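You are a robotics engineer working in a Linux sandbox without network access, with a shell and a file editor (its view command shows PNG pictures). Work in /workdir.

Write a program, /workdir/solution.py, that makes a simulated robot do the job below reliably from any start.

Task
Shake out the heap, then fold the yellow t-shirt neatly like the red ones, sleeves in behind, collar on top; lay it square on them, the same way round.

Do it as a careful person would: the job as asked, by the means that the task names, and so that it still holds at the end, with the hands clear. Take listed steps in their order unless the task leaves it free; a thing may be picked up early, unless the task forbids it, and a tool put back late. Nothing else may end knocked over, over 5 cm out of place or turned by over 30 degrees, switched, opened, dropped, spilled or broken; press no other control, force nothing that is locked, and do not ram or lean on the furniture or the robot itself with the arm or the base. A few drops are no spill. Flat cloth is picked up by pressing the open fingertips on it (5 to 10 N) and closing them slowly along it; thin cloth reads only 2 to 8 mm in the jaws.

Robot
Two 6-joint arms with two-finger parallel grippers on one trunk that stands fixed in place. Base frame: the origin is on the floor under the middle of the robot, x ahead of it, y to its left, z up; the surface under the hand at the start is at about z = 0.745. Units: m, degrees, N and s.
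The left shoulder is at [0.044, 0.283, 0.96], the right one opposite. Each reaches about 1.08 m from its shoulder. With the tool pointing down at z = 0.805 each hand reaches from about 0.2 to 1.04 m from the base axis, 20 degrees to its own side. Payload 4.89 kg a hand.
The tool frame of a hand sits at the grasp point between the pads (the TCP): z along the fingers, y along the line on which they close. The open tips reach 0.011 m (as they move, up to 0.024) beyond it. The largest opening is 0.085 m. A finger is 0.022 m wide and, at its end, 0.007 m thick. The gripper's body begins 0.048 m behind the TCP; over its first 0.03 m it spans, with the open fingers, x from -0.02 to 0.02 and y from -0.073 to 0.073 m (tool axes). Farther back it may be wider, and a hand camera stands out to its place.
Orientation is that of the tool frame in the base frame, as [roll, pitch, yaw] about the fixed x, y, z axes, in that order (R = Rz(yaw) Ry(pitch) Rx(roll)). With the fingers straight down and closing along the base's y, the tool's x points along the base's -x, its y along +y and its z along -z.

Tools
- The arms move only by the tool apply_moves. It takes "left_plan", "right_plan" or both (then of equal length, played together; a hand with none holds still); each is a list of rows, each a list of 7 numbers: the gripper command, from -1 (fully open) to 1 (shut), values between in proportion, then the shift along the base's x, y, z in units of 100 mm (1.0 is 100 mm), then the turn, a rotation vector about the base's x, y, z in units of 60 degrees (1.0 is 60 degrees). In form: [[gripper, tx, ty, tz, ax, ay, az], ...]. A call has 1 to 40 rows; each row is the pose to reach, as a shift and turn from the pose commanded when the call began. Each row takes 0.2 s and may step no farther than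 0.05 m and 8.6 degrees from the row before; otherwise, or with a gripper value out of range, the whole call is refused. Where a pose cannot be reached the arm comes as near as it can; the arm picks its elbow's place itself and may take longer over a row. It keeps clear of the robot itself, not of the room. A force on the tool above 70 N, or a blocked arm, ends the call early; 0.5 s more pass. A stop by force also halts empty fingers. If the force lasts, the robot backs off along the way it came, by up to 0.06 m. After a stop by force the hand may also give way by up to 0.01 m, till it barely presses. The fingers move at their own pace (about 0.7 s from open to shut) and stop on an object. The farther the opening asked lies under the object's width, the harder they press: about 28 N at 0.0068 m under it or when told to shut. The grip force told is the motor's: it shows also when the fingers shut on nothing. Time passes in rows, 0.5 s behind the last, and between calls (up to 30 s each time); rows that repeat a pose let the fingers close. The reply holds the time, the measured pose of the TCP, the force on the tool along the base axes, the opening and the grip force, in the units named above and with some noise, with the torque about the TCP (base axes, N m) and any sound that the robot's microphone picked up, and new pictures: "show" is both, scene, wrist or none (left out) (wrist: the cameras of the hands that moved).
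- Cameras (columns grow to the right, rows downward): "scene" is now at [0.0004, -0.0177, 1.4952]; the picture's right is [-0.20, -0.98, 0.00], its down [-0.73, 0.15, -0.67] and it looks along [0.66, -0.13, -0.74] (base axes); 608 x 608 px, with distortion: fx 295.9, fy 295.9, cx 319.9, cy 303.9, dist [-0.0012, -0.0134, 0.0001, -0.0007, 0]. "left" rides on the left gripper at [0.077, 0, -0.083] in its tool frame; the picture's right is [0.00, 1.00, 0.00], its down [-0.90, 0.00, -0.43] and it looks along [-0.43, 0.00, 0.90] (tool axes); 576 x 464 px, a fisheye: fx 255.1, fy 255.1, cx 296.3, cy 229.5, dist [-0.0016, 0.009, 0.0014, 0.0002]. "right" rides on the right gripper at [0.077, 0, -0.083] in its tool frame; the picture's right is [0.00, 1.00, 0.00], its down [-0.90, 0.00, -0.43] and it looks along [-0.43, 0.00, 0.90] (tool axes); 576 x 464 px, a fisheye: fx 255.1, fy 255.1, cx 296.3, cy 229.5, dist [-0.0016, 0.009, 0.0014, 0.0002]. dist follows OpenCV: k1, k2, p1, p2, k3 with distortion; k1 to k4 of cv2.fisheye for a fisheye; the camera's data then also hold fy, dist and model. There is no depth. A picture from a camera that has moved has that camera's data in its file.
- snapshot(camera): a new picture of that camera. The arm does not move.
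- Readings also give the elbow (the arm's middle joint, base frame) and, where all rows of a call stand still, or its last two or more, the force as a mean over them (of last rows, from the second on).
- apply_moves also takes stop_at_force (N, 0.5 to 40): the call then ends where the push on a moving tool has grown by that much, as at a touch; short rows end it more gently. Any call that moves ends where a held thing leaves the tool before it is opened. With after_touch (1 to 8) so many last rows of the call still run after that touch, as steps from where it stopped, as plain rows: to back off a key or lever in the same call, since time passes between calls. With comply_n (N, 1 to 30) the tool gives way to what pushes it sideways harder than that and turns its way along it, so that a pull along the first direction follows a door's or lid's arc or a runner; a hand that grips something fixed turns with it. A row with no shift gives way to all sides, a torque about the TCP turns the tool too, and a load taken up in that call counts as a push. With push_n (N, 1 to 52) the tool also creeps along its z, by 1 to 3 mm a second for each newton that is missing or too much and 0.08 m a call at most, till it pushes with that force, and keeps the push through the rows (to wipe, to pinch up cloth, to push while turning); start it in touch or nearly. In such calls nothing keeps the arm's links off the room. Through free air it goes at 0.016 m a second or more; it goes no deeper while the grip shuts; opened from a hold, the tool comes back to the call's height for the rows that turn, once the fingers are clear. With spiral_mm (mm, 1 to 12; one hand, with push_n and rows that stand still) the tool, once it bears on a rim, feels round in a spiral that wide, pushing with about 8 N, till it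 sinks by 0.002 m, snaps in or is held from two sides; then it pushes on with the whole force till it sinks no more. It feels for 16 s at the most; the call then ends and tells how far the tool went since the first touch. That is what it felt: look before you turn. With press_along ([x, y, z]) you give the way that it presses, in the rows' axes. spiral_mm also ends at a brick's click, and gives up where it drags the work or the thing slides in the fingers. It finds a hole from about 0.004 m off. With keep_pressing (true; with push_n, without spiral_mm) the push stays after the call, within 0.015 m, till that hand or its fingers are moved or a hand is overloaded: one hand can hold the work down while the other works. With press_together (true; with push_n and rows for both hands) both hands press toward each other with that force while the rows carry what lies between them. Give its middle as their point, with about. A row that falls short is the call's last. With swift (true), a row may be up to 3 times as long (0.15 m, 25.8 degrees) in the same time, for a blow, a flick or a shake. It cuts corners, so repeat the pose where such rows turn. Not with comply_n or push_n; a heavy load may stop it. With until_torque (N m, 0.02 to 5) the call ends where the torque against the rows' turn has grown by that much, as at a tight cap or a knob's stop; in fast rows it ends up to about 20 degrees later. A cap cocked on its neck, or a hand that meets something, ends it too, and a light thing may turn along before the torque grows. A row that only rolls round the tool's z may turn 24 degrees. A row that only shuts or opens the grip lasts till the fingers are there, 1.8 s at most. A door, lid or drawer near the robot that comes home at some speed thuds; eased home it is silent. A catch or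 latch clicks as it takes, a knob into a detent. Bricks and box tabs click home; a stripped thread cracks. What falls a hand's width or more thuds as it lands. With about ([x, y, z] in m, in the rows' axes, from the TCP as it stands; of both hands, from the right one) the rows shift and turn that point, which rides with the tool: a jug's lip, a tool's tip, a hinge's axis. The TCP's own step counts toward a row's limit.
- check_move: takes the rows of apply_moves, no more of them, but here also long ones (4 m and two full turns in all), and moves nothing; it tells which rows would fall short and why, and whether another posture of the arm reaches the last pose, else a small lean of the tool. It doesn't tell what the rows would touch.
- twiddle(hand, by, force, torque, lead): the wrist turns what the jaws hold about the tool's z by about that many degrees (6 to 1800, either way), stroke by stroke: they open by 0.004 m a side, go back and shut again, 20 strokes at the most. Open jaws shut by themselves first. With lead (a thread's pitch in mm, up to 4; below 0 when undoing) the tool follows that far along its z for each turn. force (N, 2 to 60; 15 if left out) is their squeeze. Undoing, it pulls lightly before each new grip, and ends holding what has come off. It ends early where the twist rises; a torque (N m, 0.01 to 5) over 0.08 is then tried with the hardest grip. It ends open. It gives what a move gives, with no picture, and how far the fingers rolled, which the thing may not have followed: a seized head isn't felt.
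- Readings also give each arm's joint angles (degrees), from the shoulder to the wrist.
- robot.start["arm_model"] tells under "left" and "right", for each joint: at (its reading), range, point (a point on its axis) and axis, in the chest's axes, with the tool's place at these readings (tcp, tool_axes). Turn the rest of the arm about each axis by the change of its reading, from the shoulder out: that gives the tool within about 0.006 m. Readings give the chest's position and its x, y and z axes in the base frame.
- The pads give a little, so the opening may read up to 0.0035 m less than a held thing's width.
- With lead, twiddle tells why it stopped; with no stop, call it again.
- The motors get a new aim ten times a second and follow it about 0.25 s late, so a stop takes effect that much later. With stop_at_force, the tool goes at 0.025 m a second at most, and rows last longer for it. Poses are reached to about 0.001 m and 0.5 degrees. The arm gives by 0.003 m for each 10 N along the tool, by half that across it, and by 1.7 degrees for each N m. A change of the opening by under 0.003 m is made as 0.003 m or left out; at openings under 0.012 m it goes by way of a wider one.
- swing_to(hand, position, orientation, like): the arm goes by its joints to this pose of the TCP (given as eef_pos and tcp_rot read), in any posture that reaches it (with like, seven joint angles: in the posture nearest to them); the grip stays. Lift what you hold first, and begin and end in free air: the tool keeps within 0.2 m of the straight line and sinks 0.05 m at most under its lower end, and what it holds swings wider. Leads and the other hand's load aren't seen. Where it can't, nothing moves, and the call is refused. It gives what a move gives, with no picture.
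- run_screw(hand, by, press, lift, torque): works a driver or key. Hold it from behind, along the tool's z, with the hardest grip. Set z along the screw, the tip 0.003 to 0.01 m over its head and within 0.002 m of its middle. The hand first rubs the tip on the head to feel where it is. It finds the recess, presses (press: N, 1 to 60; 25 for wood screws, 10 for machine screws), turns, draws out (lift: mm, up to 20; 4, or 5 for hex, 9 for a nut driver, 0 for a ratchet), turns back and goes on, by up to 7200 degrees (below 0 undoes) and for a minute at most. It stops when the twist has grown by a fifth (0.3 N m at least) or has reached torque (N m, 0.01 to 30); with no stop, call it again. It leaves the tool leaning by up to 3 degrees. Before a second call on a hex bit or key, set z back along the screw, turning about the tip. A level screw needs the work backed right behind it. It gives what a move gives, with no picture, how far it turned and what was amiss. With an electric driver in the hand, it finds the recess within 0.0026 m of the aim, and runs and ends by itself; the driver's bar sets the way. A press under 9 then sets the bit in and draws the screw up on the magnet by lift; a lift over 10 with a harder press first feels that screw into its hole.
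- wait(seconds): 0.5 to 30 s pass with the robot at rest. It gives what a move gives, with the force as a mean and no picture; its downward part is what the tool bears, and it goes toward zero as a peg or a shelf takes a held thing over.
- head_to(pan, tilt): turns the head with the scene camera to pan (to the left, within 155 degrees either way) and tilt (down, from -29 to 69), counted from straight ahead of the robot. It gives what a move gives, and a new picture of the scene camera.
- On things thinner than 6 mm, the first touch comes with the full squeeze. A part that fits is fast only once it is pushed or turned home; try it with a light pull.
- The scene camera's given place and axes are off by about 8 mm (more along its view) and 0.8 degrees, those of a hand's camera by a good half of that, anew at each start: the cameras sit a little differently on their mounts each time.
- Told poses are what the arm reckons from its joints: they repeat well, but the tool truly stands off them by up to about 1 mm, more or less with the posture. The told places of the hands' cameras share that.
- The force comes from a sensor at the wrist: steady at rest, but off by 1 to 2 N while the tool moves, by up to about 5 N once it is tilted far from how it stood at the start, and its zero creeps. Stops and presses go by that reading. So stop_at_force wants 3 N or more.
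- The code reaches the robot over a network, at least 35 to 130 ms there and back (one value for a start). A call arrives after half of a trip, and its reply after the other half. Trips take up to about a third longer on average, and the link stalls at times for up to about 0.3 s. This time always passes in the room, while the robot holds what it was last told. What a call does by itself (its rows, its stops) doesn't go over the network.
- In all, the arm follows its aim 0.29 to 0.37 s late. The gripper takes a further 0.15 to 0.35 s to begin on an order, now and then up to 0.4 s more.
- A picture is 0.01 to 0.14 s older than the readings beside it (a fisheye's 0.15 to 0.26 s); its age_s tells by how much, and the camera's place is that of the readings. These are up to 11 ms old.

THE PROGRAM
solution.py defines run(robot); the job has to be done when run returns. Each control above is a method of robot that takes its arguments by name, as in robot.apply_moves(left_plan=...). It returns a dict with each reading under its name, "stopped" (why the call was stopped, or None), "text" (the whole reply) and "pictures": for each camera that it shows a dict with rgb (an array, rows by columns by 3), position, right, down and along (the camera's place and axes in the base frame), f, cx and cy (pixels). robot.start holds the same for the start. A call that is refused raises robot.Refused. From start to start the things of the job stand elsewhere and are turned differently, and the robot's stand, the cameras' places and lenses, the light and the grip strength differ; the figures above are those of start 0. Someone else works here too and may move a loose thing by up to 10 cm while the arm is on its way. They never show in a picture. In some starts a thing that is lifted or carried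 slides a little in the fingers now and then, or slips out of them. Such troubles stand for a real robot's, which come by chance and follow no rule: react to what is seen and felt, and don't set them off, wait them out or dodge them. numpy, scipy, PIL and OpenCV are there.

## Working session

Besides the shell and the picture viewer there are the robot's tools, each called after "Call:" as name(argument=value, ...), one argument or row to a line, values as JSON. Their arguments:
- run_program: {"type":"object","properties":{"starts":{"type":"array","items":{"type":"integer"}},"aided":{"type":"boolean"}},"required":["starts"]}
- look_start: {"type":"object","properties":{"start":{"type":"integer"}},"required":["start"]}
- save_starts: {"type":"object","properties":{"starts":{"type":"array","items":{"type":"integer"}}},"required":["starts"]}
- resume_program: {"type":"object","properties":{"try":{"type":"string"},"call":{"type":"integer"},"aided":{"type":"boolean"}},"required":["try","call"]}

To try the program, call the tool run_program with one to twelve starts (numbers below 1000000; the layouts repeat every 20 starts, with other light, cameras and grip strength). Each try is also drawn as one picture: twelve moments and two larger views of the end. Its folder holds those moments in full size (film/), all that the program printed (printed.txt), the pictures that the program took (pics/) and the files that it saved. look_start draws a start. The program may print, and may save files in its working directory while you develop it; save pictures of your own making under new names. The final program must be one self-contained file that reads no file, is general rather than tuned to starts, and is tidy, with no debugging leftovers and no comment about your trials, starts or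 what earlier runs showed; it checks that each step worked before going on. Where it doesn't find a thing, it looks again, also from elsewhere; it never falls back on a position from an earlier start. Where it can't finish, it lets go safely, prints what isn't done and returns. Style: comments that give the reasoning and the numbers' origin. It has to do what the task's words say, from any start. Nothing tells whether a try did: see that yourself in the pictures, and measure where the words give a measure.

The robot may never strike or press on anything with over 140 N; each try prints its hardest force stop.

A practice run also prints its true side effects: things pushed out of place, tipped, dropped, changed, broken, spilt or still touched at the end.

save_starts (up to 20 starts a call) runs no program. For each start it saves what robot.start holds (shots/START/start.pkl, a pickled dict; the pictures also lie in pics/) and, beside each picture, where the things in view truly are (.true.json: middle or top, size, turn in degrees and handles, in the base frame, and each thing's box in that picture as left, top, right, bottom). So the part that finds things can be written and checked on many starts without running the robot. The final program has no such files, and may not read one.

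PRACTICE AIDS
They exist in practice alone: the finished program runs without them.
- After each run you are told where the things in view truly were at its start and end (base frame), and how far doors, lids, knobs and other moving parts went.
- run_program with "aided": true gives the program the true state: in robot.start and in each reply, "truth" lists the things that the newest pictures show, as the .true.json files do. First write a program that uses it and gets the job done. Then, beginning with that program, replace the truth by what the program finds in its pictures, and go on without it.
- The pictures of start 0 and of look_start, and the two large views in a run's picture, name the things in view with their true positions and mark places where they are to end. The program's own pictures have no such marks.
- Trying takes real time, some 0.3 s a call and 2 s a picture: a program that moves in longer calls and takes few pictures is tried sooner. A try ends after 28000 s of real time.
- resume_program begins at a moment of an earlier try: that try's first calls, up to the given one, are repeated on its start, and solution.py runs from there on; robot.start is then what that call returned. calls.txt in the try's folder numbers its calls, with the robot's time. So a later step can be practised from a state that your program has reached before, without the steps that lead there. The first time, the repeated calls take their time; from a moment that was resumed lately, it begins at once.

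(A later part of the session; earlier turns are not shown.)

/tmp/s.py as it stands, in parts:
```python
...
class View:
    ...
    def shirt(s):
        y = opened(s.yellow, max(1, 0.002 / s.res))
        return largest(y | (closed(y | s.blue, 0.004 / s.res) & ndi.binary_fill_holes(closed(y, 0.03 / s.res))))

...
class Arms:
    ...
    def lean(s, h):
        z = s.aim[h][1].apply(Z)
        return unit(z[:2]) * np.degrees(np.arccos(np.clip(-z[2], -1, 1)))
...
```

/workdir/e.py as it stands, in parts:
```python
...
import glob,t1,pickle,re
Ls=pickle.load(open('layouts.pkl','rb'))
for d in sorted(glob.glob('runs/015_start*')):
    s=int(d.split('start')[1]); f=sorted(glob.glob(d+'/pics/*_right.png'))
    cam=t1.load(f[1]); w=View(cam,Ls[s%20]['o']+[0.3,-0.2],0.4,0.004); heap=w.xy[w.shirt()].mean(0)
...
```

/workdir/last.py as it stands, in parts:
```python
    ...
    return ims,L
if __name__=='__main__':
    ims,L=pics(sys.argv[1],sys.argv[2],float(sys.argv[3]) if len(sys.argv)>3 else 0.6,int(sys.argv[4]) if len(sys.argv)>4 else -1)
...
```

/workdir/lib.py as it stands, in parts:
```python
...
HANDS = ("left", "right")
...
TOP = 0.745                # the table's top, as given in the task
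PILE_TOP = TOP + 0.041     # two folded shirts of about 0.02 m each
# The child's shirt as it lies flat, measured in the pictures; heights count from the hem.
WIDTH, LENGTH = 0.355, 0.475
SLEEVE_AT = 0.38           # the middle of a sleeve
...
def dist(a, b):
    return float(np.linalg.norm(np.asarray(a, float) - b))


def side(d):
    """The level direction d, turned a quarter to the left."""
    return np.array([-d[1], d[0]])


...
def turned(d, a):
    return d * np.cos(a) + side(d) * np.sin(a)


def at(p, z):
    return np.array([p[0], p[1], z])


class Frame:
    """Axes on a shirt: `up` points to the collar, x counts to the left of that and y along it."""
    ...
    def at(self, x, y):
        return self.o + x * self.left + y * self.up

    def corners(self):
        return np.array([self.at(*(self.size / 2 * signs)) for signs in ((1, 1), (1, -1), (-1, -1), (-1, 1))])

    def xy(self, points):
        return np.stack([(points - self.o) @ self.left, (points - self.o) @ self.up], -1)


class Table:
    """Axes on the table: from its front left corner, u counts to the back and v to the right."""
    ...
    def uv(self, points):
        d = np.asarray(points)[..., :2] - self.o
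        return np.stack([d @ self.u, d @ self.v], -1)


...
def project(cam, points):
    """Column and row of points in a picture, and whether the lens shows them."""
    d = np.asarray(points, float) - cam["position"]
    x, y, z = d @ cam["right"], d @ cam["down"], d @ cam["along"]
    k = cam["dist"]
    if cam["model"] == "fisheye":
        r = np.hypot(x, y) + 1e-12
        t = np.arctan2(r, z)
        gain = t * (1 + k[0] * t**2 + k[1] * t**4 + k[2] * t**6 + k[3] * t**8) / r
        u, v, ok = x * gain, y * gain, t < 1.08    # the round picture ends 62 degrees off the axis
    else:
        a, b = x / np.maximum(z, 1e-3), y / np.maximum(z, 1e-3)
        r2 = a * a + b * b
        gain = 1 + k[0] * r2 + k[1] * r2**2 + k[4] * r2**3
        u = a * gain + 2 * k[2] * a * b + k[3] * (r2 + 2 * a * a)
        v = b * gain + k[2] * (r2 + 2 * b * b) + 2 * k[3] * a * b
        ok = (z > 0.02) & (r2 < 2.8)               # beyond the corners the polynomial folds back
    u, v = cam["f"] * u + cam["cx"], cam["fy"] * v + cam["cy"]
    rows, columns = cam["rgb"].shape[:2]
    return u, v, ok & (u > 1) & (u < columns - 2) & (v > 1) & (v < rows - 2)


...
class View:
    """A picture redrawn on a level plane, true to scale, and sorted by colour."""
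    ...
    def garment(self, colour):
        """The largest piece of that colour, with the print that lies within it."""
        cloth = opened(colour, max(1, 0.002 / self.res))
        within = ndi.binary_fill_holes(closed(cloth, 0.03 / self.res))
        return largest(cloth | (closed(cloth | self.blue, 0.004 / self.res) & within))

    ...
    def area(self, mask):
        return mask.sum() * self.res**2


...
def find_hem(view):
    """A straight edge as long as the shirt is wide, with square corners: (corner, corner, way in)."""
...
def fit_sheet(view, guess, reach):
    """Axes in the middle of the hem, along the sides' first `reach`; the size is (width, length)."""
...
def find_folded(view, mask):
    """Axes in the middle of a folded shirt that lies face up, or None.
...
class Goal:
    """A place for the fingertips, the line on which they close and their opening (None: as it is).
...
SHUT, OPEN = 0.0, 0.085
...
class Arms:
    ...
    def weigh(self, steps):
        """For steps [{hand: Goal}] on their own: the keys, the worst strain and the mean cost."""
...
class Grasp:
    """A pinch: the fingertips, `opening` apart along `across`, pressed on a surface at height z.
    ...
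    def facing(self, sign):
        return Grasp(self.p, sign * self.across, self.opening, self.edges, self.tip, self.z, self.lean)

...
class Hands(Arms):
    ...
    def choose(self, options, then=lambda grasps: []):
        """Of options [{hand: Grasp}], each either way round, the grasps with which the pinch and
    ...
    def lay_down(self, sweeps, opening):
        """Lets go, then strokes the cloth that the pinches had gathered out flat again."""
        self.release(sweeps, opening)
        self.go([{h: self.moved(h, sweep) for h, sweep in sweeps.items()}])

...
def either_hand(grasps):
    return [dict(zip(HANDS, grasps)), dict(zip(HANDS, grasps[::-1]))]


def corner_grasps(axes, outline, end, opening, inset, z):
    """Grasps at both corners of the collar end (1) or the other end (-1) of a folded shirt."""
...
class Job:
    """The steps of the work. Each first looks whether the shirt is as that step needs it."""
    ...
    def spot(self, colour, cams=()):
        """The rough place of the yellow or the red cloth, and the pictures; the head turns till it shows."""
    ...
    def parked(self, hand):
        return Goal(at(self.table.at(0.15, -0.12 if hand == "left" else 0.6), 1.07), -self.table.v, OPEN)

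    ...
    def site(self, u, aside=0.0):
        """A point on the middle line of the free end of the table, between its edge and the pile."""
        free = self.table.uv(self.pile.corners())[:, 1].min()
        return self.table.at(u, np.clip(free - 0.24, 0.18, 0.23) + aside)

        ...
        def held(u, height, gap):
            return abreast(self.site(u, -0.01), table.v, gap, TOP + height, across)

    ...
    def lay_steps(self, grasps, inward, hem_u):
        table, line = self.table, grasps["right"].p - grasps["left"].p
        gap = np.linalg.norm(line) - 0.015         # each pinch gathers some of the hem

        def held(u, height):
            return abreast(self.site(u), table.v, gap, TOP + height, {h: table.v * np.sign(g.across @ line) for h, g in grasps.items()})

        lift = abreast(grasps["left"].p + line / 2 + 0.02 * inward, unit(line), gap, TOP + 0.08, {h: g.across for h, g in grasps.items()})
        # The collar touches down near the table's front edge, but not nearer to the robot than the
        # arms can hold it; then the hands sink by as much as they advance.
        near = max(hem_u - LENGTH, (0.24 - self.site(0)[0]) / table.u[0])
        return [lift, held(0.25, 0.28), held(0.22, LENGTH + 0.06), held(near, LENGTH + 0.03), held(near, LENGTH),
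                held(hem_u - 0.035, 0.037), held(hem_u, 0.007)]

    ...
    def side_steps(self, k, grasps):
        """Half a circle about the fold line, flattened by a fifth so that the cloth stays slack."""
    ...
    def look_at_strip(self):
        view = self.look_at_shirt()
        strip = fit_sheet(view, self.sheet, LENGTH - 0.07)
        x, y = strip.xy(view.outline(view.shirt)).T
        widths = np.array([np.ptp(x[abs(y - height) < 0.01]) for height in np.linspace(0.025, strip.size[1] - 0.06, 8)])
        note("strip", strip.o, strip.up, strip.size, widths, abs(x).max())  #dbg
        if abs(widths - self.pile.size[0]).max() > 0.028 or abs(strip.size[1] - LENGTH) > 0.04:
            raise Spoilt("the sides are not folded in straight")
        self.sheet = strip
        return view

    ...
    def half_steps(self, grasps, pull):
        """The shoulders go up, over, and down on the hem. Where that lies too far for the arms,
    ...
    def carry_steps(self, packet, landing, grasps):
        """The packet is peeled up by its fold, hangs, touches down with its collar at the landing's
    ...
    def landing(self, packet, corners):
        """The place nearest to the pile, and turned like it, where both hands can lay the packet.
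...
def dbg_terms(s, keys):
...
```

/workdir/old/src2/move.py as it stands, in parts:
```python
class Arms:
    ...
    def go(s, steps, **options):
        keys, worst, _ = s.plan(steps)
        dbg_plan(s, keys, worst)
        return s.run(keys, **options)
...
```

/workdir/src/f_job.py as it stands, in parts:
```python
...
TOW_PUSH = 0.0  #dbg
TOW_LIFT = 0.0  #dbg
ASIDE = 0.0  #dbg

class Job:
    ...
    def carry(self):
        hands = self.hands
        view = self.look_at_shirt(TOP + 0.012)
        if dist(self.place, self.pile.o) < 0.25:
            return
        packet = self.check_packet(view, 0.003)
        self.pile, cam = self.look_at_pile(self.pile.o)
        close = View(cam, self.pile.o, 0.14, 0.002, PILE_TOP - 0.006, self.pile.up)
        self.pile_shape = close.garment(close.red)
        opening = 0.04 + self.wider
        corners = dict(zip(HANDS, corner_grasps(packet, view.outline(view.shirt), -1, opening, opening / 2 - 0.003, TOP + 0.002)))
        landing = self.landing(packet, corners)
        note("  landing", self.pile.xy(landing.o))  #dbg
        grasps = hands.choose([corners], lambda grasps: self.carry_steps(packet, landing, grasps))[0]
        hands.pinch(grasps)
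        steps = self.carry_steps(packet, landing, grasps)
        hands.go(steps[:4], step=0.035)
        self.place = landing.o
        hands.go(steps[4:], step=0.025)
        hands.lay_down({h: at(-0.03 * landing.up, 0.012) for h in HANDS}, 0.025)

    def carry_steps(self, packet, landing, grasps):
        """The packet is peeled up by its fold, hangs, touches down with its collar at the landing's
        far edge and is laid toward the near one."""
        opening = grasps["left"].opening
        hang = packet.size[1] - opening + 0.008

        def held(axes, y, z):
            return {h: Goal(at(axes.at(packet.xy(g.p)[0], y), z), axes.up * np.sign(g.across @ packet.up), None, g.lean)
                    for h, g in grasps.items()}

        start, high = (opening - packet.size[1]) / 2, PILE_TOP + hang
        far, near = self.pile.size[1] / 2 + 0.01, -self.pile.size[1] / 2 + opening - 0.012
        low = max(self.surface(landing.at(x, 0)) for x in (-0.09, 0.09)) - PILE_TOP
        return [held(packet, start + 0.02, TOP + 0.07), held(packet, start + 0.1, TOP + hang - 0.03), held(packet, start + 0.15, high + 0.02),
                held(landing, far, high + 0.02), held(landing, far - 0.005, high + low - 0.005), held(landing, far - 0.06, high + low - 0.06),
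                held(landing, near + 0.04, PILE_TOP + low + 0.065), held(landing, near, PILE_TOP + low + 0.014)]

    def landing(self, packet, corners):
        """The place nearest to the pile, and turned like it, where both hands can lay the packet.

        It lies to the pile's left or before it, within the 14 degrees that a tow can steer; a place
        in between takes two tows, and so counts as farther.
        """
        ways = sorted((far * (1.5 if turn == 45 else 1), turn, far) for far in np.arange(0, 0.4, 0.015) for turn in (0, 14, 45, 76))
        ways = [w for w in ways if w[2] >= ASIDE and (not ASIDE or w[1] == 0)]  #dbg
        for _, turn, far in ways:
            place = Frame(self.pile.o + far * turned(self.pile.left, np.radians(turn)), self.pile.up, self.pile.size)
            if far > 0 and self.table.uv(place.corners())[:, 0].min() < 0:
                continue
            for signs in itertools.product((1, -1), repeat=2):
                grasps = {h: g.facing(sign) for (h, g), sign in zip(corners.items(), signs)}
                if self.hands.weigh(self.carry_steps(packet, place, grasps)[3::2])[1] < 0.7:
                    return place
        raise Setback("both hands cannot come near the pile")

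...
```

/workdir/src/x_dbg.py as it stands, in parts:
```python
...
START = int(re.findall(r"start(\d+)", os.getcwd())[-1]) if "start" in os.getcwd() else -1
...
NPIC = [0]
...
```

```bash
                self.let_go()
                setbacks, repeats = setbacks + 1, repeats + 1
                if setbacks >= MAX_SETBACKS: break  #dbg
                if (isinstance(setback, Spoilt) or repeats > 2) and setbacks < 12:
                    done, repeats = min(done, 1), 0
        if done < len(steps):
            print("Not done:", ", ".join(step.__name__ for step in steps[done:]))
        else:
            print("The yellow shirt lies folded on the pile.")
        dbg_end(self)  #dbg


def run(robot):
    Job(robot).work()
EOF
python3 - <<'EOF'
import re
p='/workdir/src/a_base.py'; s=open(p).read()
s=s.replace('''    """A step has not come out as it should."""
''','''    """A step has not come out as it should, and is worth repeating."""


class Spoilt(Setback):
    """The shirt lies so that it has to be shaken out anew."""
''')
s=s.replace('''        self.o, self.up, self.size = np.asarray(origin, float), unit(up), size
        self.left = side(self.up)

    def at(self, x, y):
        return self.o + x * self.left + y * self.up
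''','''        self.o, self.up, self.size = np.asarray(origin, float), unit(up), size

    @property
    def left(self):
        return side(self.up)

    def at(self, x, y):
        return self.o + x * self.left + y * self.up

    def corners(self):
        return np.array([self.at(*(self.size / 2 * signs)) for signs in ((1, 1), (1, -1), (-1, -1), (-1, 1))])
''')
open(p,'w').write(s)
p='/workdir/src/b_see.py'; s=open(p).read()
s=s.replace('''        folded.fill = view.area(mask) / folded.size.prod()
''','''        folded.fill = view.area(mask) / folded.size.prod()
        folded.print_at = folded.xy(view.xy[picture].mean(0))
''')
s=s.replace('''def track_pile(view, z, pile, shape):
    """Where the pile lies now that part of it is covered.''','''def track_pile(cam, z, pile, shape):
    """The middle and the direction of the pile, now that part of it is covered.''')
s=s.replace('''    best = (-np.inf, pile)
''','''    best = (-np.inf, None, None)
''')
s=s.replace("View(view.cam, pile.o, 0.3, 0.002, z, turned(pile.up, turn))","View(cam, pile.o, 0.3, 0.002, z, turned(pile.up, turn))")
s=s.replace('''            best = (gain.max(), Frame(places.reshape(-1, 2)[gain.argmax()], turned_view.frame.up, pile.size))
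    return best[1]''','''            best = (gain.max(), places.reshape(-1, 2)[gain.argmax()], turned_view.frame.up)
    return best[1:]''')
s=s.replace("turned_view","view")
open(p,'w').write(s)
p='/workdir/src/f_job.py'; s=open(p).read()
s=s.replace('''        self.pile = Frame((one.o + other.o) / 2, one.up + other.up, one.size)
''','''        self.pile = one
''').replace('''            self.bias = side(one.o - other.o) / 2
''','''            self.bias, self.pile.o = side(one.o - other.o) / 2, (one.o + other.o) / 2
''')
open(p,'w').write(s)
EOF
cat > src/x_dbg.py <<'EOF'
import os, re, time
T0 = time.time()
START = int(re.findall(r"start(\d+)", os.getcwd())[-1]) if "start" in os.getcwd() else -1
LOG = open("log.txt", "w") if START >= 0 else None
NPIC = [0]
MAX_SETBACKS = 12
def note(*a):
    print(*[np.round(x, 3).tolist() if isinstance(x, (np.ndarray, float)) else x for x in a], file=LOG, flush=True)
def dbg_move(s, rows, short):
    L = s.reply; s.calls = getattr(s, "calls", 0) + 1
    note("   mv%d t=%.1f r=%.0f" % (s.calls, L["clock"], time.time() - T0), len(next(iter(rows.values()))), *[(h[0], L[h + "_eef_pos"], np.round(s.now(h).lean).astype(int).tolist(), L[h + "_wrist_force"], L[h + "_gripper_width"]) for h in rows], L["stopped"] or "", "SHORT" if short else "", *["RED %s" % t["centre"][:2] for t in L.get("truth") or [] if "red" in t["name"] and t["centre"][2] > 0.77])
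    if short and not L["stopped"]: note(L["text"])
def dbg_terms(s, keys):
    out = {}
    for n, key in enumerate(keys):
        b = {}
        for h, g in key.items():
            b[h] = posture(h, g.p, tool(g.across, g.lean), s.table)[1]
            for k, v in posture.terms.items():
                if v[0] > out.get(h[0] + k, (0.3,))[0]: out[h[0] + k] = (round(float(v[0]), 1), n)
        if len(b) == 2:
            c = crowding(*b.values())[0, 0]
            if c > out.get("crowd", (0.3,))[0]: out["crowd"] = (round(float(c), 1), n)
    return out
def dbg_strain(s, part, leans, standing):
    P = [posture(h, g.p, tool(g.across, leans[h]), s.table) for h, g in part.items()]
    balls = [p[1] for p in P] + list(standing)
    return float(sum(p[0][0] for p in P) + crowding(*balls)[0, 0])
def dbg_choice(s, r):
    note("  choice", float(r[0]), float(r[2]), list(r[1]), dbg_terms(s, next(iter(r[1].values())).keys))
def dbg_view(name, w, mask=None, pts=(), lines=()):
    im = w.rgb[..., ::-1].copy()
    if mask is not None: cv2.drawContours(im, cv2.findContours(mask.astype(np.uint8), cv2.RETR_LIST, 1)[0], -1, (255, 0, 255), 1)
    for p in pts: cv2.circle(im, tuple(w.pixel(p).round().astype(int).tolist()), 3, (0, 0, 255), 1)
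    for l in lines: cv2.polylines(im, [w.pixel(np.array(l)).round().astype(np.int32)], True, (255, 0, 0), 1)
    NPIC[0] += 1
    if LOG: cv2.imwrite("d%02d_%s.png" % (NPIC[0], name), im)
def dbg_truth(s, tag):
    for t in s.reply.get("truth") or []:
        if "yellow" in t["name"]: note("TRUTH", tag, "open", t["lies_open"], "top", t["top_z"], t["own_corners"], t["neck"], "box", t["corners"])
def dbg_end(job):
    try:
        P = job.pile; h = job.hands
        h.go([{"right": Goal(at(P.o + 0.0 * job.table.u, 0.99), -job.table.v, OPEN, give=15)}], show="wrist")
        dbg_view("final", View(h.reply["pictures"]["right"], P.o, 0.22, 0.001, PILE_TOP + 0.015, job.table.u)); dbg_truth(h, "final")
    except Exception as e:
        note("dbg_end", e)
EOF
cat > src/y_var.py <<'EOF'
VARS = {}
globals().update(VARS.get(START, {}))
EOF
cat > build.sh <<'EOF'
cd /workdir
cat src/a_base.py src/b_see.py src/c_kin.py src/d_move.py src/e_pinch.py src/f_job.py > /tmp/all.py
grep -v '#dbg$' /tmp/all.py > final.py
cat /tmp/all.py src/x_dbg.py src/y_var.py > lib.py
python3 -c "import lib, final" && if [ "$1" = final ]; then cp final.py solution.py; elif [ "$1" = dev ]; then cp lib.py solution.py; fi
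EOF
for f in src/a_base.py src/b_see.py src/c_kin.py src/d_move.py src/e_pinch.py; do tail -c 40 $f | od -c | tail -3 | head -2; done; sh build.sh; wc -l final.py
```

```text
0000020   f   .   u   ,       d       @       s   e   l   f   .   v   ]
0000040   ,       -   1   )  \n  \n  \n
0000020   )  \n                   r   e   t   u   r   n       b   e   s
0000040   t   [   1   :   ]  \n  \n  \n
0000020   a   i   n   [   i   ,       j   ]   ,       c   o   s   t   [
0000040   i   ,       j   ]  \n  \n  \n
0000020   n       h   a   n   d   s   }   ,       s   w   i   f   t   =
0000040   T   r   u   e   )  \n  \n  \n
0000020   z   )   )  \n                   r   e   t   u   r   n       g
0000040   r   a   s   p   s  \n  \n  \n
1243 final.py
```

```bash
cd /workdir && cat > t1.py <<'EOF'
from lib import *
import glob, json
def load(p):
    c=json.load(open(p[:-4]+'.json')); c['rgb']=cv2.imread(p)[...,::-1].copy()
    for k in ('position','right','down','along'): c[k]=np.array(c[k])
    return c
if __name__=='__main__':
  for d in sorted(glob.glob('runs/015_*')):
    print(d); sheet=None
    for p in sorted(glob.glob(d+'/pics/*_right.png'))[1:]:
        c=load(p)
        if c['position'][2]<1.15 or c['along'][2]>-0.8: continue
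        centre=c['position'][:2]+[0.05,0]
        w=View(c,centre,0.42,0.002,TOP+0.005)
        out=[p.split('/')[-1][:3], round(w.area(w.shirt),3)]
        try:
          if w.shirt.any():
            h=find_hem(w)
            if h:
                out.append(('hem',round(dist(h[0],h[1]),3),h[2].round(2).tolist()))
                sheet=fit_sheet(w,Frame((h[0]+h[1])/2,h[2]),0.24); out.append(sheet.size.round(3).tolist())
            elif sheet is not None and w.area(w.shirt)>0.08:
                g=fit_sheet(w,sheet,0.24); out.append(('sheet',g.size.round(3).tolist()))
            for nm,m,z in (('y',None,TOP+0.012 if c['position'][2]>1.2 else PILE_TOP+0.015),('r',1,PILE_TOP-0.006)):
                v=View(c,centre,0.42,0.002,z); f=find_folded(v,v.shirt if m is None else v.garment(v.red))
                if f and dist(f.o,centre)<0.15: out.append((nm,f.size.round(3).tolist(),round(f.sticks_out,3),round(f.fill,2),f.print_at.round(3).tolist()))
        except Setback as e: out.append(str(e))
        print('  ',*[str(o).replace('np.float64','') for o in out])
EOF
python3 t1.py 2>&1 | cut -c1-170 | head -130
```

```text
runs/015_start20
   001 0.035
   030 0.115 ('hem', 0.352, [-1.0, 0.09]) [0.353, 0.313]
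   043 0.176 ('hem', 0.336, [-1.0, 0.02]) [0.352, 0.498]
   053 0.138 ('sheet', [0.277, 0.5])
   062 0.105 ('sheet', [0.215, 0.498])
   072 0.025 ('r', [0.214, 0.238], (0.003), (0.96), [0.01, -0.06])
   074 0.053 ('y', [0.218, 0.246], (0.012), (0.97), [-0.002, -0.044])
   083 0.069 ('y', [0.23, 0.237], (0.009), (0.97), [-0.001, -0.051])
   098 0.069 ('y', [0.229, 0.238], (0.01), (0.97), [-0.001, -0.052])
runs/015_start22
   001 0.036
   029 0.115 ('hem', 0.344, [-1.0, 0.08]) [0.352, 0.311]
   041 0.171 ('hem', 0.321, [-1.0, -0.02]) [0.345, 0.49]
   053 0.133 ('sheet', [0.273, 0.489])
   063 0.1 ('sheet', [0.208, 0.492])
   072 0.035 ('r', [0.208, 0.23], (0.003), (0.96), [0.009, -0.059])
   074 0.05 ('y', [0.209, 0.235], (0.01), (0.98), [-0.004, -0.05])
   084 0.054 ('y', [0.203, 0.215], (0.009), (0.95), [0.004, -0.055])
   098 0.059 ('y', [0.214, 0.224], (0.009), (0.95), [0.003, -0.039])
   111 0.062 ('y', [0.223, 0.225], (0.006), (0.95), [0.0, -0.039])
runs/015_start24
   001 0.036
   030 0.106 ('hem', 0.35, [-1.0, -0.0]) [0.349, 0.299]
   042 0.169 ('hem', 0.34, [-1.0, 0.0]) [0.347, 0.49]
   054 0.132 ('sheet', [0.276, 0.489])
   063 0.097 ('sheet', [0.207, 0.486])
   074 0.02 ('r', [0.205, 0.228], (0.002), (0.96), [0.01, -0.058])
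   076 0.05 ('y', [0.204, 0.24], (0.008), (0.98), [0.007, -0.044])
   085 0.062 ('y', [0.222, 0.227], (0.007), (0.95), [0.006, -0.054])
   098 0.063 ('y', [0.228, 0.226], (0.007), (0.95), [0.007, -0.052])
runs/015_start25
   001 0.036
   029 0.12 ('hem', 0.35, [-0.99, 0.12]) [0.351, 0.33]
   043 0.171 ('hem', 0.347, [-1.0, -0.03]) [0.352, 0.486]
   053 0.133 ('sheet', [0.272, 0.489])
   064 0.097 ('sheet', [0.204, 0.489])
   075 0.029 ('r', [0.208, 0.231], (0.004), (0.96), [0.009, -0.058])
   077 0.046 ('y', [0.202, 0.226], (0.005), (0.98), [-0.002, -0.035])
   086 0.061 ('y', [0.216, 0.232], (0.006), (0.94), [-0.004, -0.048])
   101 0.062 ('y', [0.216, 0.234], (0.007), (0.94), [-0.004, -0.047])
runs/015_start26
   001 0.036
   031 0.116 ('hem', 0.349, [-1.0, 0.08]) [0.348, 0.317]
   045 0.176 ('hem', 0.334, [-1.0, 0.03]) [0.347, 0.495]
   056 0.132 ('sheet', [0.266, 0.497])
   067 0.098 ('sheet', [0.201, 0.494])
   076 0.027 ('r', [0.21, 0.232], (0.005), (0.96), [0.008, -0.059])
   087 0.055 ('y', [0.197, 0.233], (0.005), (0.93), [-0.009, -0.063])
   100 0.063 ('y', [0.219, 0.23], (0.006), (0.96), [-0.008, -0.061])
runs/015_start27
   001 0.037
   030 0.128 ('hem', 0.352, [-1.0, 0.06]) [0.35, 0.344]
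   041 0.176 ('hem', 0.343, [-1.0, 0.05]) [0.352, 0.5]
   051 0.139 ('sheet', [0.282, 0.494])
   062 0.102 ('sheet', [0.213, 0.495])
   072 0.032 ('r', [0.21, 0.231], (0.005), (0.96), [0.008, -0.059])
   083 0.058 ('y', [0.215, 0.227], (0.004), (0.92), [0.001, -0.055])
   096 0.064 ('y', [0.236, 0.221], (0.007), (0.94), [0.009, -0.053])
runs/015_start31
   001 0.035
   030 0.116 ('hem', 0.35, [-0.99, 0.1]) [0.349, 0.322]
   043 0.173 ('hem', 0.338, [-1.0, -0.0]) [0.349, 0.493]
   055 0.137 ('sheet', [0.282, 0.492])
   066 0.103 ('sheet', [0.218, 0.491])
   076 0.028 ('r', [0.209, 0.231], (0.004), (0.96), [0.009, -0.058])
   078 0.053 ('y', [0.222, 0.236], (0.01), (0.98), [0.001, -0.05])
   087 0.056 ('y', [0.199, 0.23], (0.005), (0.94), [0.001, -0.062])
   100 0.063 ('y', [0.218, 0.227], (0.009), (0.98), [0.002, -0.06])
runs/015_start33
   001 0.036
   030 0.113 ('hem', 0.353, [-1.0, 0.08]) [0.347, 0.318]
   042 0.177 ('hem', 0.344, [-1.0, 0.03]) [0.352, 0.495]
   054 0.138 ('sheet', [0.278, 0.493])
   064 0.101 ('sheet', [0.211, 0.498])
   075 0.022 ('r', [0.211, 0.234], (0.004), (0.96), [0.01, -0.059])
   077 0.052 ('y', [0.213, 0.24], (0.012), (0.98), [0.005, -0.053])
runs/015_start34
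   001 0.038
   030 0.113 ('hem', 0.351, [-1.0, 0.09]) [0.351, 0.309]
   042 0.175 ('hem', 0.342, [-1.0, -0.03]) [0.352, 0.494]
   053 0.136 ('sheet', [0.277, 0.497])
   064 0.1 ('sheet', [0.207, 0.495])
   074 0.016 ('r', [0.209, 0.229], (0.005), (0.96), [0.008, -0.058])
   085 0.053 ('y', [0.197, 0.211], (0.008), (0.97), [0.005, -0.047])
   099 0.063 ('y', [0.232, 0.218], (0.008), (0.96), [-0.016, -0.048])
runs/015_start35
   001 0.036
   030 0.115 ('hem', 0.345, [-1.0, 0.1]) [0.349, 0.316]
   043 0.169 ('hem', 0.335, [-1.0, 0.0]) [0.346, 0.486]
   054 0.132 ('sheet', [0.274, 0.486])
   065 0.099 ('sheet', [0.207, 0.488])
   076 0.015 ('r', [0.21, 0.233], (0.003), (0.96), [0.009, -0.059])
   087 0.052 ('y', [0.193, 0.213], (0.005), (0.97), [0.006, -0.058])
   100 0.053 ('y', [0.227, 0.196], (0.005), (0.92), [0.018, -0.058])
   113 0.062 ('y', [0.223, 0.229], (0.006), (0.94), [0.005, -0.059])
runs/015_start37
   001 0.037
   028 0.111
   058 0.133 ('hem', 0.355, [-1.0, -0.09]) [0.353, 0.354]
   070 0.17 ('hem', 0.35, [-1.0, 0.06]) [0.352, 0.481]
   080 0.133 ('sheet', [0.278, 0.479])
   090 0.094 ('sheet', [0.201, 0.484])
   099 0.026 ('r', [0.207, 0.23], (0.004), (0.96), [0.009, -0.059])
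   100 0.044
   109 0.047
   122 0.057
runs/015_start39
   001 0.035
   029 0.111 ('hem', 0.344, [-1.0, 0.07]) [0.342, 0.311]
   042 0.165 ('hem', 0.334, [-1.0, 0.02]) [0.342, 0.479]
   053 0.128 ('sheet', [0.267, 0.479])
   063 0.091 ('sheet', [0.194, 0.479])
   073 0.032 ('r', [0.204, 0.224], (0.005), (0.96), [0.008, -0.057])
   084 0.049 ('y', [0.183, 0.219], (0.005), (0.94), [-0.0, -0.051])
   094 0.056 ('y', [0.204, 0.218], (0.009), (0.96), [-0.002, -0.05])
```

```bash
cd /workdir && python3 - <<'EOF'
p='src/a_base.py'; s=open(p).read()
s=s.replace("WIDTH, LENGTH = 0.355, 0.475","WIDTH, LENGTH = 0.35, 0.49")
open(p,'w').write(s)
p='src/f_job.py'; s=open(p).read()
s=s.replace('''        gap = np.linalg.norm(line) - 0.015         # each pinch gathers some of the hem
''','''        gap, hang = np.linalg.norm(line) - 0.015, LENGTH - 0.015       # the pinches gather some cloth
''')
s=s.replace('''max(hem_u - LENGTH, (0.24''','''max(hem_u - hang, (0.24''')
s=s.replace('''held(0.22, LENGTH + 0.06), held(near, LENGTH + 0.03), held(near, LENGTH),''','''held(0.22, hang + 0.06), held(near, hang + 0.03), held(near, hang),''')
s=s.replace("abs(strip.size[1] - LENGTH) > 0.04","abs(strip.size[1] - LENGTH) > 0.03")
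open(p,'w').write(s)
EOF
sh build.sh
cat > dry.py <<'EOF'
from lib import *
import lib, pickle, sys
Ls=pickle.load(open('layouts.pkl','rb')); Ls[16]=Ls[18]
class R: pass
def rect(x0,x1,y0,y1):
    xs=np.arange(x0,x1,0.002); ys=np.arange(y0,y1,0.002)
    return np.vstack([np.c_[xs,0*xs+y0],np.c_[xs,0*xs+y1],np.c_[0*ys+x0,ys],np.c_[0*ys+x1,ys]])
LOGS=[]
lib.note=lambda *a: LOGS.append(a)
def job(l):
    r=R(); r.start=pickle.load(open(f'shots/{l}/start.pkl','rb')); s=Job(r); s.table=s.hands.table=Table(Ls[l]['o'],Ls[l]['a'])
    s.pile=Frame(*Ls[l]['pile'],np.array([.21,.232])); return s
def rep(tag): a=LOGS[-1]; return '%s %.1f %s'%(tag,a[2],a[4]) if a[2]>0.6 else ''
def one(l):
    s=job(l); T=s.table; H=s.hands; t0=time.time(); out=[l,T.o.round(2),round(np.degrees(T.yaw)),T.uv(s.site(0))[1].round(2)]
    cams=[s.robot.start['pictures'][n] for n in ('scene','right','left')]
    try: out+=['spot',dist(s.spot('red',cams)[0],s.pile.o).__round__(2)]
    except Exception as e: out+=['NO RED']
    for ac in (T.u,-T.u,-T.v):
        k,w,c=H.weigh([{'left':s.parked('left'),'right':Goal(at(s.pile.o-0.03*side(ac),TOP+.375),ac,OPEN,give=15)}])
        if w>0.5 or np.linalg.norm(k[0]['right'].lean)>9: out+=['look',ac.round(1),round(w,1),k[0]['right'].lean.round(),dbg_terms(H,k)]
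    co={"left":Grasp(s.site(0.39,-.16),T.v,.035),"right":Grasp(s.site(0.39,.16),T.v,.035)}
    for hem_u in np.arange(.49,.39,-.015):
        g,st=H.choose([co],lambda g:s.lay_steps(g,-T.u,hem_u))
        if st<1: break
    out+=['hem',round(hem_u,3),rep('lay')]
    F=s.sheet=Frame(s.site(hem_u+0.012),-T.u)
    for k in (1,-1):
        spots=[Grasp(F.at(k*(x-.0145),y),k*F.left,.035) for x,y in ((.215,SLEEVE_AT),(.175,.02))]
        g,st=H.choose(either_hand(spots),lambda g:s.side_steps(k,g)); out+=[rep('side%d'%k)]
        if st>2:
            for sp in spots: H.choose([{h:sp} for h in HANDS],lambda g:s.side_steps(k,g)); out+=[LOGS[-1][3],rep('one')]
    if hem_u<0.465:
        F=s.sheet=Frame(s.site(0.495),-T.u); H.choose([{'right':Grasp(F.at(0,.015),F.up,.036)}]); out+=[rep('tug')]
    g,st=H.choose(either_hand(corner_grasps(F,rect(-.107,.107,0,.465),1,.04,.02,TOP)),lambda g:s.half_steps(g,0.1)[3:]); out+=[rep('half')]
    pull=min((0,.05,.1,.15),key=lambda p:sum(H.weigh(s.half_steps(g,p))[1:])+2*p); k,w,c=H.weigh(s.half_steps(g,pull)); out+=['pull',pull,round(w,1),dbg_terms(H,k) if w>.6 else '']
    K=Frame(F.at(0,pull+.12),T.u,np.array([.212,.24]))
    co=dict(zip(HANDS,corner_grasps(K,rect(-.107,.107,-.12,.12),-1,.04,.017,TOP)))
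    S=s.landing(K,co); H.choose([co],lambda g:s.carry_steps(K,S,g)); out+=['land',s.pile.xy(S.o).round(3),rep('carry'),'t',round(time.time()-t0,1)]
    return ' '.join(str(o) for o in out if not (isinstance(o,str) and not o))
if __name__=='__main__':
    from multiprocessing import Pool
    for r in Pool(4).imap(one,list(map(int,sys.argv[1:]))): print(r)
EOF
OMP_NUM_THREADS=1 python3 dry.py $(seq 0 19); nproc
```

```text
2
numpy/_core/fromnumeric.py:3860: RuntimeWarning: Mean of empty slice.
  return _methods._mean(a, axis=axis, dtype=dtype,
numpy/_core/_methods.py:144: RuntimeWarning: invalid value encountered in scalar divide
  ret = ret.dtype.type(ret / rcount)
multiprocessing.pool.RemoteTraceback: 
"""
Traceback (most recent call last):
  File "/workdir/dry.py", line 35, in one
    g,st=H.choose(either_hand(corner_grasps(F,rect(-.107,.107,0,.465),1,.04,.02,TOP)),lambda g:s.half_steps(g,0.1)[3:]); out+=[rep('half')]
                              ~~~~~~~~~~~~~^^^^^^^^^^^^^^^^^^^^^^^^^^^^^^^^^^^^^^^^^
  File "/workdir/lib.py", line 750, in corner_grasps
    corner_y = y[abs(x - corner_x) < 0.006].max() - inset
               ~~~~~~~~~~~~~~~~~~~~~~~~~~~~~~~~^^
ValueError: zero-size array to reduction operation maximum which has no identity
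"""

The above exception was the direct cause of the following exception:

Traceback (most recent call last):
  File "/workdir/dry.py", line 43, in <module>
    for r in Pool(4).imap(one,list(map(int,sys.argv[1:]))): print(r)
             ~~~~~~~~~~~~^^^^^^^^^^^^^^^^^^^^^^^^^^^^^^^^^
ValueError: zero-size array to reduction operation maximum which has no identity
```

```bash
cd /workdir && sed -i 's/corner_grasps(F,rect(-.107,.107,0,.465)/corner_grasps(F,W(F,rect(-.107,.107,0,.465))/; s/corner_grasps(K,rect(-.107,.107,-.12,.12)/corner_grasps(K,W(K,rect(-.107,.107,-.12,.12))/; s/^LOGS=\[\]/LOGS=[]\nW=lambda F,q:F.at(q[:,:1],q[:,1:])/; s/Pool(4)/Pool(2)/' dry.py && OMP_NUM_THREADS=1 python3 dry.py $(seq 0 19)
```

```text
0 [0.35 0.11] 0 0.23 spot 0.02 hem 0.49 pull 0 0.0 land [0. 0.] t 5.3
1 [0.45 0.22] 0 0.23 spot 0.01 hem 0.49 pull 0 0.0 land [0. 0.] t 5.3
2 [0.4  0.08] 0 0.2 spot 0.01 hem 0.49 pull 0 0.0 land [ 0.022 -0.087] carry 0.6 {'lspan': (0.6, 5)} t 11.4
3 [0.4  0.07] -1 0.23 spot 0.01 hem 0.49 pull 0 0.0 land [0.03 0.  ] t 7.4
4 [0.23 0.11] 0 0.23 spot 0.02 hem 0.49 pull 0 0.0 land [ 0.007 -0.029] carry 0.7 {'lspan': (0.7, 5)} t 7.7
5 [0.3  0.16] 0 0.22 spot 0.02 hem 0.49 pull 0 0.0 land [0. 0.] t 5.4
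6 [0.39 0.17] 0 0.23 spot 0.01 hem 0.49 pull 0 0.0 land [0. 0.] t 5.6
7 [0.35 0.21] 0 0.21 spot 0.01 hem 0.49 pull 0 0.0 land [0. 0.] t 5.6
8 [0.19 0.17] 0 0.23 spot 0.01 hem 0.49 pull 0 0.0 land [0. 0.] t 5.5multiprocessing.pool.RemoteTraceback: 
"""
Traceback (most recent call last):
  File "/workdir/dry.py", line 40, in one
    S=s.landing(K,co); H.choose([co],lambda g:s.carry_steps(K,S,g)); out+=['land',s.pile.xy(S.o).round(3),rep('carry'),'t',round(time.time()-t0,1)]
  File "/workdir/lib.py", line 1177, in landing
    raise Setback("both hands cannot come near the pile")
lib.Setback: both hands cannot come near the pile
"""

The above exception was the direct cause of the following exception:

Traceback (most recent call last):
  File "/workdir/dry.py", line 44, in <module>
    for r in Pool(2).imap(one,list(map(int,sys.argv[1:]))): print(r)
             ~~~~~~~~~~~~^^^^^^^^^^^^^^^^^^^^^^^^^^^^^^^^^
lib.Setback: both hands cannot come near the pile
```

```bash
cd /workdir && cat > e.py <<'EOF'
from dry import *
for l in (9,15,17,18):
  s=job(l); T=s.table; H=s.hands; print(l, s.pile.o, s.pile.up, T.uv(s.pile.o), np.degrees(T.yaw))
  K=Frame(s.site(0.28),T.u,np.array([.212,.24]))
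  co=dict(zip(HANDS,corner_grasps(K,W(K,rect(-.107,.107,-.12,.12)),-1,.04,.017,TOP)))
  for turn in (-14,0,14,45):
    row=[]
    for far in np.arange(0.06,0.4,0.03):
        place = Frame(s.pile.o + far * turned(s.pile.left, np.radians(turn)), s.pile.up, s.pile.size)
        w=min(H.weigh(s.carry_steps(K,place,{h:g.facing(k) for (h,g),k in zip(co.items(),sg)})[3::2])[1] for sg in itertools.product((1,-1),repeat=2))
        row.append('%.2f:%.1f(%.2f)'%(far,min(w,9),T.uv(place.corners())[:,0].min()))
    print('  ',turn,*row)
EOF
OMP_NUM_THREADS=1 python3 e.py
```

```text
9 [ 0.66010583 -0.85136115] [0.89394797 0.44817075] [0.22117678 0.6718736 ] -0.5
   -14 0.06:9.0(0.06) 0.09:9.0(0.05) 0.12:9.0(0.04) 0.15:9.0(0.04) 0.18:7.7(0.03) 0.21:5.4(0.02) 0.24:2.9(0.02) 0.27:1.2(0.01) 0.30:0.2(0.00) 0.33:0.1(-0.00) 0.36:0.0(-0.01) 0.39:0.1(-0.02)
   0 0.06:9.0(0.04) 0.09:9.0(0.03) 0.12:9.0(0.02) 0.15:9.0(0.00) 0.18:7.5(-0.01) 0.21:5.4(-0.03) 0.24:3.0(-0.04) 0.27:1.3(-0.05) 0.30:0.1(-0.07) 0.33:0.1(-0.08) 0.36:0.0(-0.09) 0.39:0.0(-0.11)
   14 0.06:9.0(0.03) 0.09:9.0(0.01) 0.12:9.0(-0.01) 0.15:9.0(-0.03) 0.18:8.9(-0.05) 0.21:6.8(-0.07) 0.24:4.1(-0.09) 0.27:2.1(-0.11) 0.30:0.9(-0.13) 0.33:0.4(-0.15) 0.36:0.1(-0.17) 0.39:0.1(-0.19)
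   45 0.06:9.0(0.01) 0.09:9.0(-0.02) 0.12:9.0(-0.04) 0.15:9.0(-0.07) 0.18:9.0(-0.10) 0.21:9.0(-0.13) 0.24:9.0(-0.16) 0.27:9.0(-0.19) 0.30:9.0(-0.22) 0.33:8.9(-0.24) 0.36:8.7(-0.27) 0.39:8.9(-0.30)
15 [ 0.687 -0.619] [ 0.96592583 -0.25881905] [0.22932676 0.68351431] 0.5
   -14 0.06:9.0(0.12) 0.09:9.0(0.13) 0.12:9.0(0.15) 0.15:9.0(0.16) 0.18:9.0(0.18) 0.21:9.0(0.19) 0.24:9.0(0.21) 0.27:9.0(0.22) 0.30:8.8(0.24) 0.33:8.3(0.25) 0.36:8.5(0.27) 0.39:7.8(0.28)
   0 0.06:9.0(0.11) 0.09:9.0(0.11) 0.12:9.0(0.12) 0.15:8.6(0.13) 0.18:6.4(0.14) 0.21:4.5(0.15) 0.24:3.0(0.15) 0.27:1.9(0.16) 0.30:1.1(0.17) 0.33:0.5(0.18) 0.36:0.2(0.19) 0.39:0.0(0.19)
   14 0.06:9.0(0.09) 0.09:9.0(0.09) 0.12:7.7(0.09) 0.15:4.7(0.09) 0.18:2.5(0.09) 0.21:1.0(0.09) 0.24:0.2(0.10) 0.27:0.0(0.10) 0.30:0.0(0.10) 0.33:0.0(0.10) 0.36:0.1(0.10) 0.39:0.0(0.10)
   45 0.06:9.0(0.06) 0.09:8.2(0.05) 0.12:4.2(0.03) 0.15:1.5(0.02) 0.18:0.2(0.00) 0.21:0.1(-0.01) 0.24:0.0(-0.03) 0.27:0.0(-0.04) 0.30:0.0(-0.06) 0.33:0.0(-0.07) 0.36:0.0(-0.09) 0.39:0.0(-0.10)
17 [ 0.639 -0.628] [ 0.99939083 -0.0348995 ] [0.2437532  0.64568124] 0.0
   -14 0.06:7.7(0.14) 0.09:5.3(0.15) 0.12:3.4(0.16) 0.15:1.9(0.17) 0.18:0.9(0.17) 0.21:0.3(0.18) 0.24:0.1(0.19) 0.27:0.0(0.20) 0.30:0.1(0.21) 0.33:0.0(0.22) 0.36:0.0(0.22) 0.39:0.0(0.23)
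   0 0.06:6.2(0.13) 0.09:3.5(0.13) 0.12:1.5(0.13) 0.15:0.4(0.13) 0.18:0.0(0.13) 0.21:0.0(0.13) 0.24:0.0(0.13) 0.27:0.1(0.13) 0.30:0.0(0.13) 0.33:0.0(0.14) 0.36:0.0(0.14) 0.39:0.0(0.14)
   14 0.06:5.2(0.11) 0.09:2.4(0.11) 0.12:0.7(0.10) 0.15:0.0(0.09) 0.18:0.0(0.09) 0.21:0.0(0.08) 0.24:0.0(0.07) 0.27:0.0(0.07) 0.30:0.0(0.06) 0.33:0.0(0.06) 0.36:0.0(0.05) 0.39:0.0(0.04)
   45 0.06:4.7(0.08) 0.09:1.9(0.06) 0.12:0.3(0.04) 0.15:0.0(0.02) 0.18:0.0(0.00) 0.21:0.0(-0.02) 0.24:0.1(-0.04) 0.27:0.0(-0.06) 0.30:0.0(-0.08) 0.33:0.0(-0.10) 0.36:0.0(-0.12) 0.39:0.1(-0.14)
18 [ 0.94328647 -0.38404525] [0.88359834 0.46824564] [0.20288892 0.60558286] 45.0
   -14 0.06:3.0(0.09) 0.09:1.2(0.11) 0.12:0.4(0.12) 0.15:0.6(0.14) 0.18:0.0(0.15) 0.21:0.1(0.17) 0.24:0.2(0.19) 0.27:0.1(0.20) 0.30:0.2(0.22) 0.33:0.2(0.23) 0.36:0.3(0.25) 0.39:0.2(0.26)
   0 0.06:2.3(0.08) 0.09:0.7(0.09) 0.12:0.0(0.10) 0.15:0.1(0.11) 0.18:0.0(0.11) 0.21:0.1(0.12) 0.24:0.2(0.13) 0.27:0.1(0.14) 0.30:0.0(0.15) 0.33:0.0(0.16) 0.36:0.1(0.17) 0.39:0.1(0.18)
   14 0.06:2.0(0.06) 0.09:0.3(0.07) 0.12:0.1(0.07) 0.15:0.0(0.07) 0.18:0.1(0.07) 0.21:0.0(0.07) 0.24:0.0(0.07) 0.27:0.0(0.08) 0.30:0.0(0.08) 0.33:0.0(0.08) 0.36:0.0(0.08) 0.39:0.0(0.08)
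   45 0.06:1.7(0.03) 0.09:0.3(0.02) 0.12:0.0(0.00) 0.15:0.0(-0.01) 0.18:0.0(-0.02) 0.21:0.0(-0.04) 0.24:0.0(-0.05) 0.27:0.0(-0.07) 0.30:0.0(-0.08) 0.33:0.0(-0.09) 0.36:0.0(-0.11) 0.39:0.0(-0.12)
```

```bash
cd /workdir && python3 - <<'EOF'
p='src/f_job.py'; s=open(p).read()
s=s.replace("for turn in (0, 14, 45, 76))","for turn in (0, 14, -14, 45, 76))")
s=s.replace("ways = sorted((far * (1.5 if turn == 45 else 1), turn, far)","ways = sorted((far * {0: 1, 45: 1.5}.get(turn, 1.05), turn, far)")
s=s.replace("self.table.uv(place.corners())[:, 0].min() < 0:","self.table.uv(place.corners())[:, 0].min() < -0.015:")
s=s.replace('''        opening = grasps["left"].opening
''','''        opening = grasps["right"].opening
''')
s=s.replace('''        landing = self.landing(packet, corners)
''','''        if ONE_HAND: corners = {"right": Grasp(packet.at(0, (ONE_HAND - packet.size[1]) / 2 - 0.003), -packet.up, ONE_HAND, [(-packet.up, ONE_HAND / 2 - 0.003)], z=TOP + 0.002)}  #dbg
        landing = self.landing(packet, corners)
''')
s=s.replace('''        hands.go(steps[:4], step=0.035)
        self.place = landing.o
''','''        hands.go(steps[:4], step=0.035)
        dbg_snap(self, "hang")  #dbg
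        self.place = landing.o
''')
s=s.replace("hands.lay_down({h: at(-0.03 * landing.up, 0.012) for h in HANDS}, 0.025)","hands.lay_down({h: at(-0.03 * landing.up, 0.012) for h in grasps}, 0.025)")
s=s.replace("ASIDE = 0.0  #dbg","ASIDE = ONE_HAND = 0.0  #dbg")
open(p,'w').write(s)
EOF
cat >> src/x_dbg.py <<'EOF'
def dbg_snap(job, name, camera="scene"):
    NPIC[0] += 1
    cv2.imwrite("d%02d_%s.png" % (NPIC[0], name), job.robot.snapshot(camera=camera)["pictures"][camera]["rgb"][..., ::-1])
EOF
cat > src/y_var.py <<'EOF'
MAX_SETBACKS = 2
VARS = {25: dict(ONE_HAND=0.04), 26: dict(ONE_HAND=0.06), 27: dict(ONE_HAND=0.05), 31: dict(ASIDE=0.12, TOW_PUSH=0.012)}
globals().update(VARS.get(START, {}))
EOF
sh build.sh dev; grep -n "snapshot" old/src2/move.py; OMP_NUM_THREADS=1 python3 dry.py $(seq 9 19)
```

```text
22:        return s.robot.snapshot(camera=camera)["pictures"][camera]
9 [ 0.44 -0.18] 0 0.23 spot 0.01 hem 0.4 lay 1.1 {'lspan': (0.9, 1)} side1 22.9 {'lspan': (22.8, 1)} ['right'] ['right'] pull 0.1 0.1 land [0.277 0.069] t 23.3
10 [0.24 0.41] 0 0.23 spot 0.02 hem 0.49 side-1 0.8 {'crowd': (0.5, 0)} pull 0 0.0 land [0. 0.] t 5.3
11 [0.4  0.18] 0 0.23 spot 0.0 hem 0.49 pull 0 0.0 land [0. 0.] t 5.7
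12 [0.19 0.06] 0 0.23 spot 0.01 hem 0.49 pull 0 0.0 land [0.015 0.   ] carry 0.7 {'lspan': (0.7, 5)} t 7.0
13 [0.26 0.12] 0 0.23 spot 0.02 hem 0.49 pull 0 0.0 land [0. 0.] t 5.8
14 [0.35 0.32] 0 0.23 spot 0.01 hem 0.49 pull 0 0.0 land [0. 0.] t 5.8
15 [0.45 0.06] 0 0.23 spot 0.02 hem 0.49 pull 0 0.0 land [ 0.218 -0.054] t 22.9
16 [ 0.37 -0.1 ] 45 0.23 spot 0.03 look [0.7 0.7] 0.0 [25.  0.] {} look [-0.7 -0.7] 0.2 [16.  0.] {} look [-0.7  0.7] 0.0 [25.  0.] {} hem 0.49 side1 9.1 {'lspan': (9.1, 0)} ['right'] ['right'] pull 0.05 0.0 land [ 0.09 -0.  ] carry 0.7 {'lspan': (0.6, 5)} t 13.1
17 [0.4  0.02] 0 0.23 spot 0.02 hem 0.49 side1 0.7 {'crowd': (0.5, 0)} pull 0 0.0 land [ 0.116 -0.029] carry 0.7 {'lspan': (0.7, 5)} t 15.7
18 [ 0.37 -0.1 ] 45 0.23 spot 0.01 look [0.7 0.7] 0.0 [25.  0.] {} look [-0.7 -0.7] 0.2 [16.  0.] {} look [-0.7  0.7] 0.0 [25.  0.] {} hem 0.49 side1 9.1 {'lspan': (9.1, 0)} ['right'] ['right'] pull 0.05 0.0 land [ 0.09 -0.  ] carry 0.7 {'lspan': (0.6, 5)} t 12.8
19 [0.45 0.12] 0 0.22 spot 0.01 hem 0.49 pull 0 0.0 land [0. 0.] t 5.4
```

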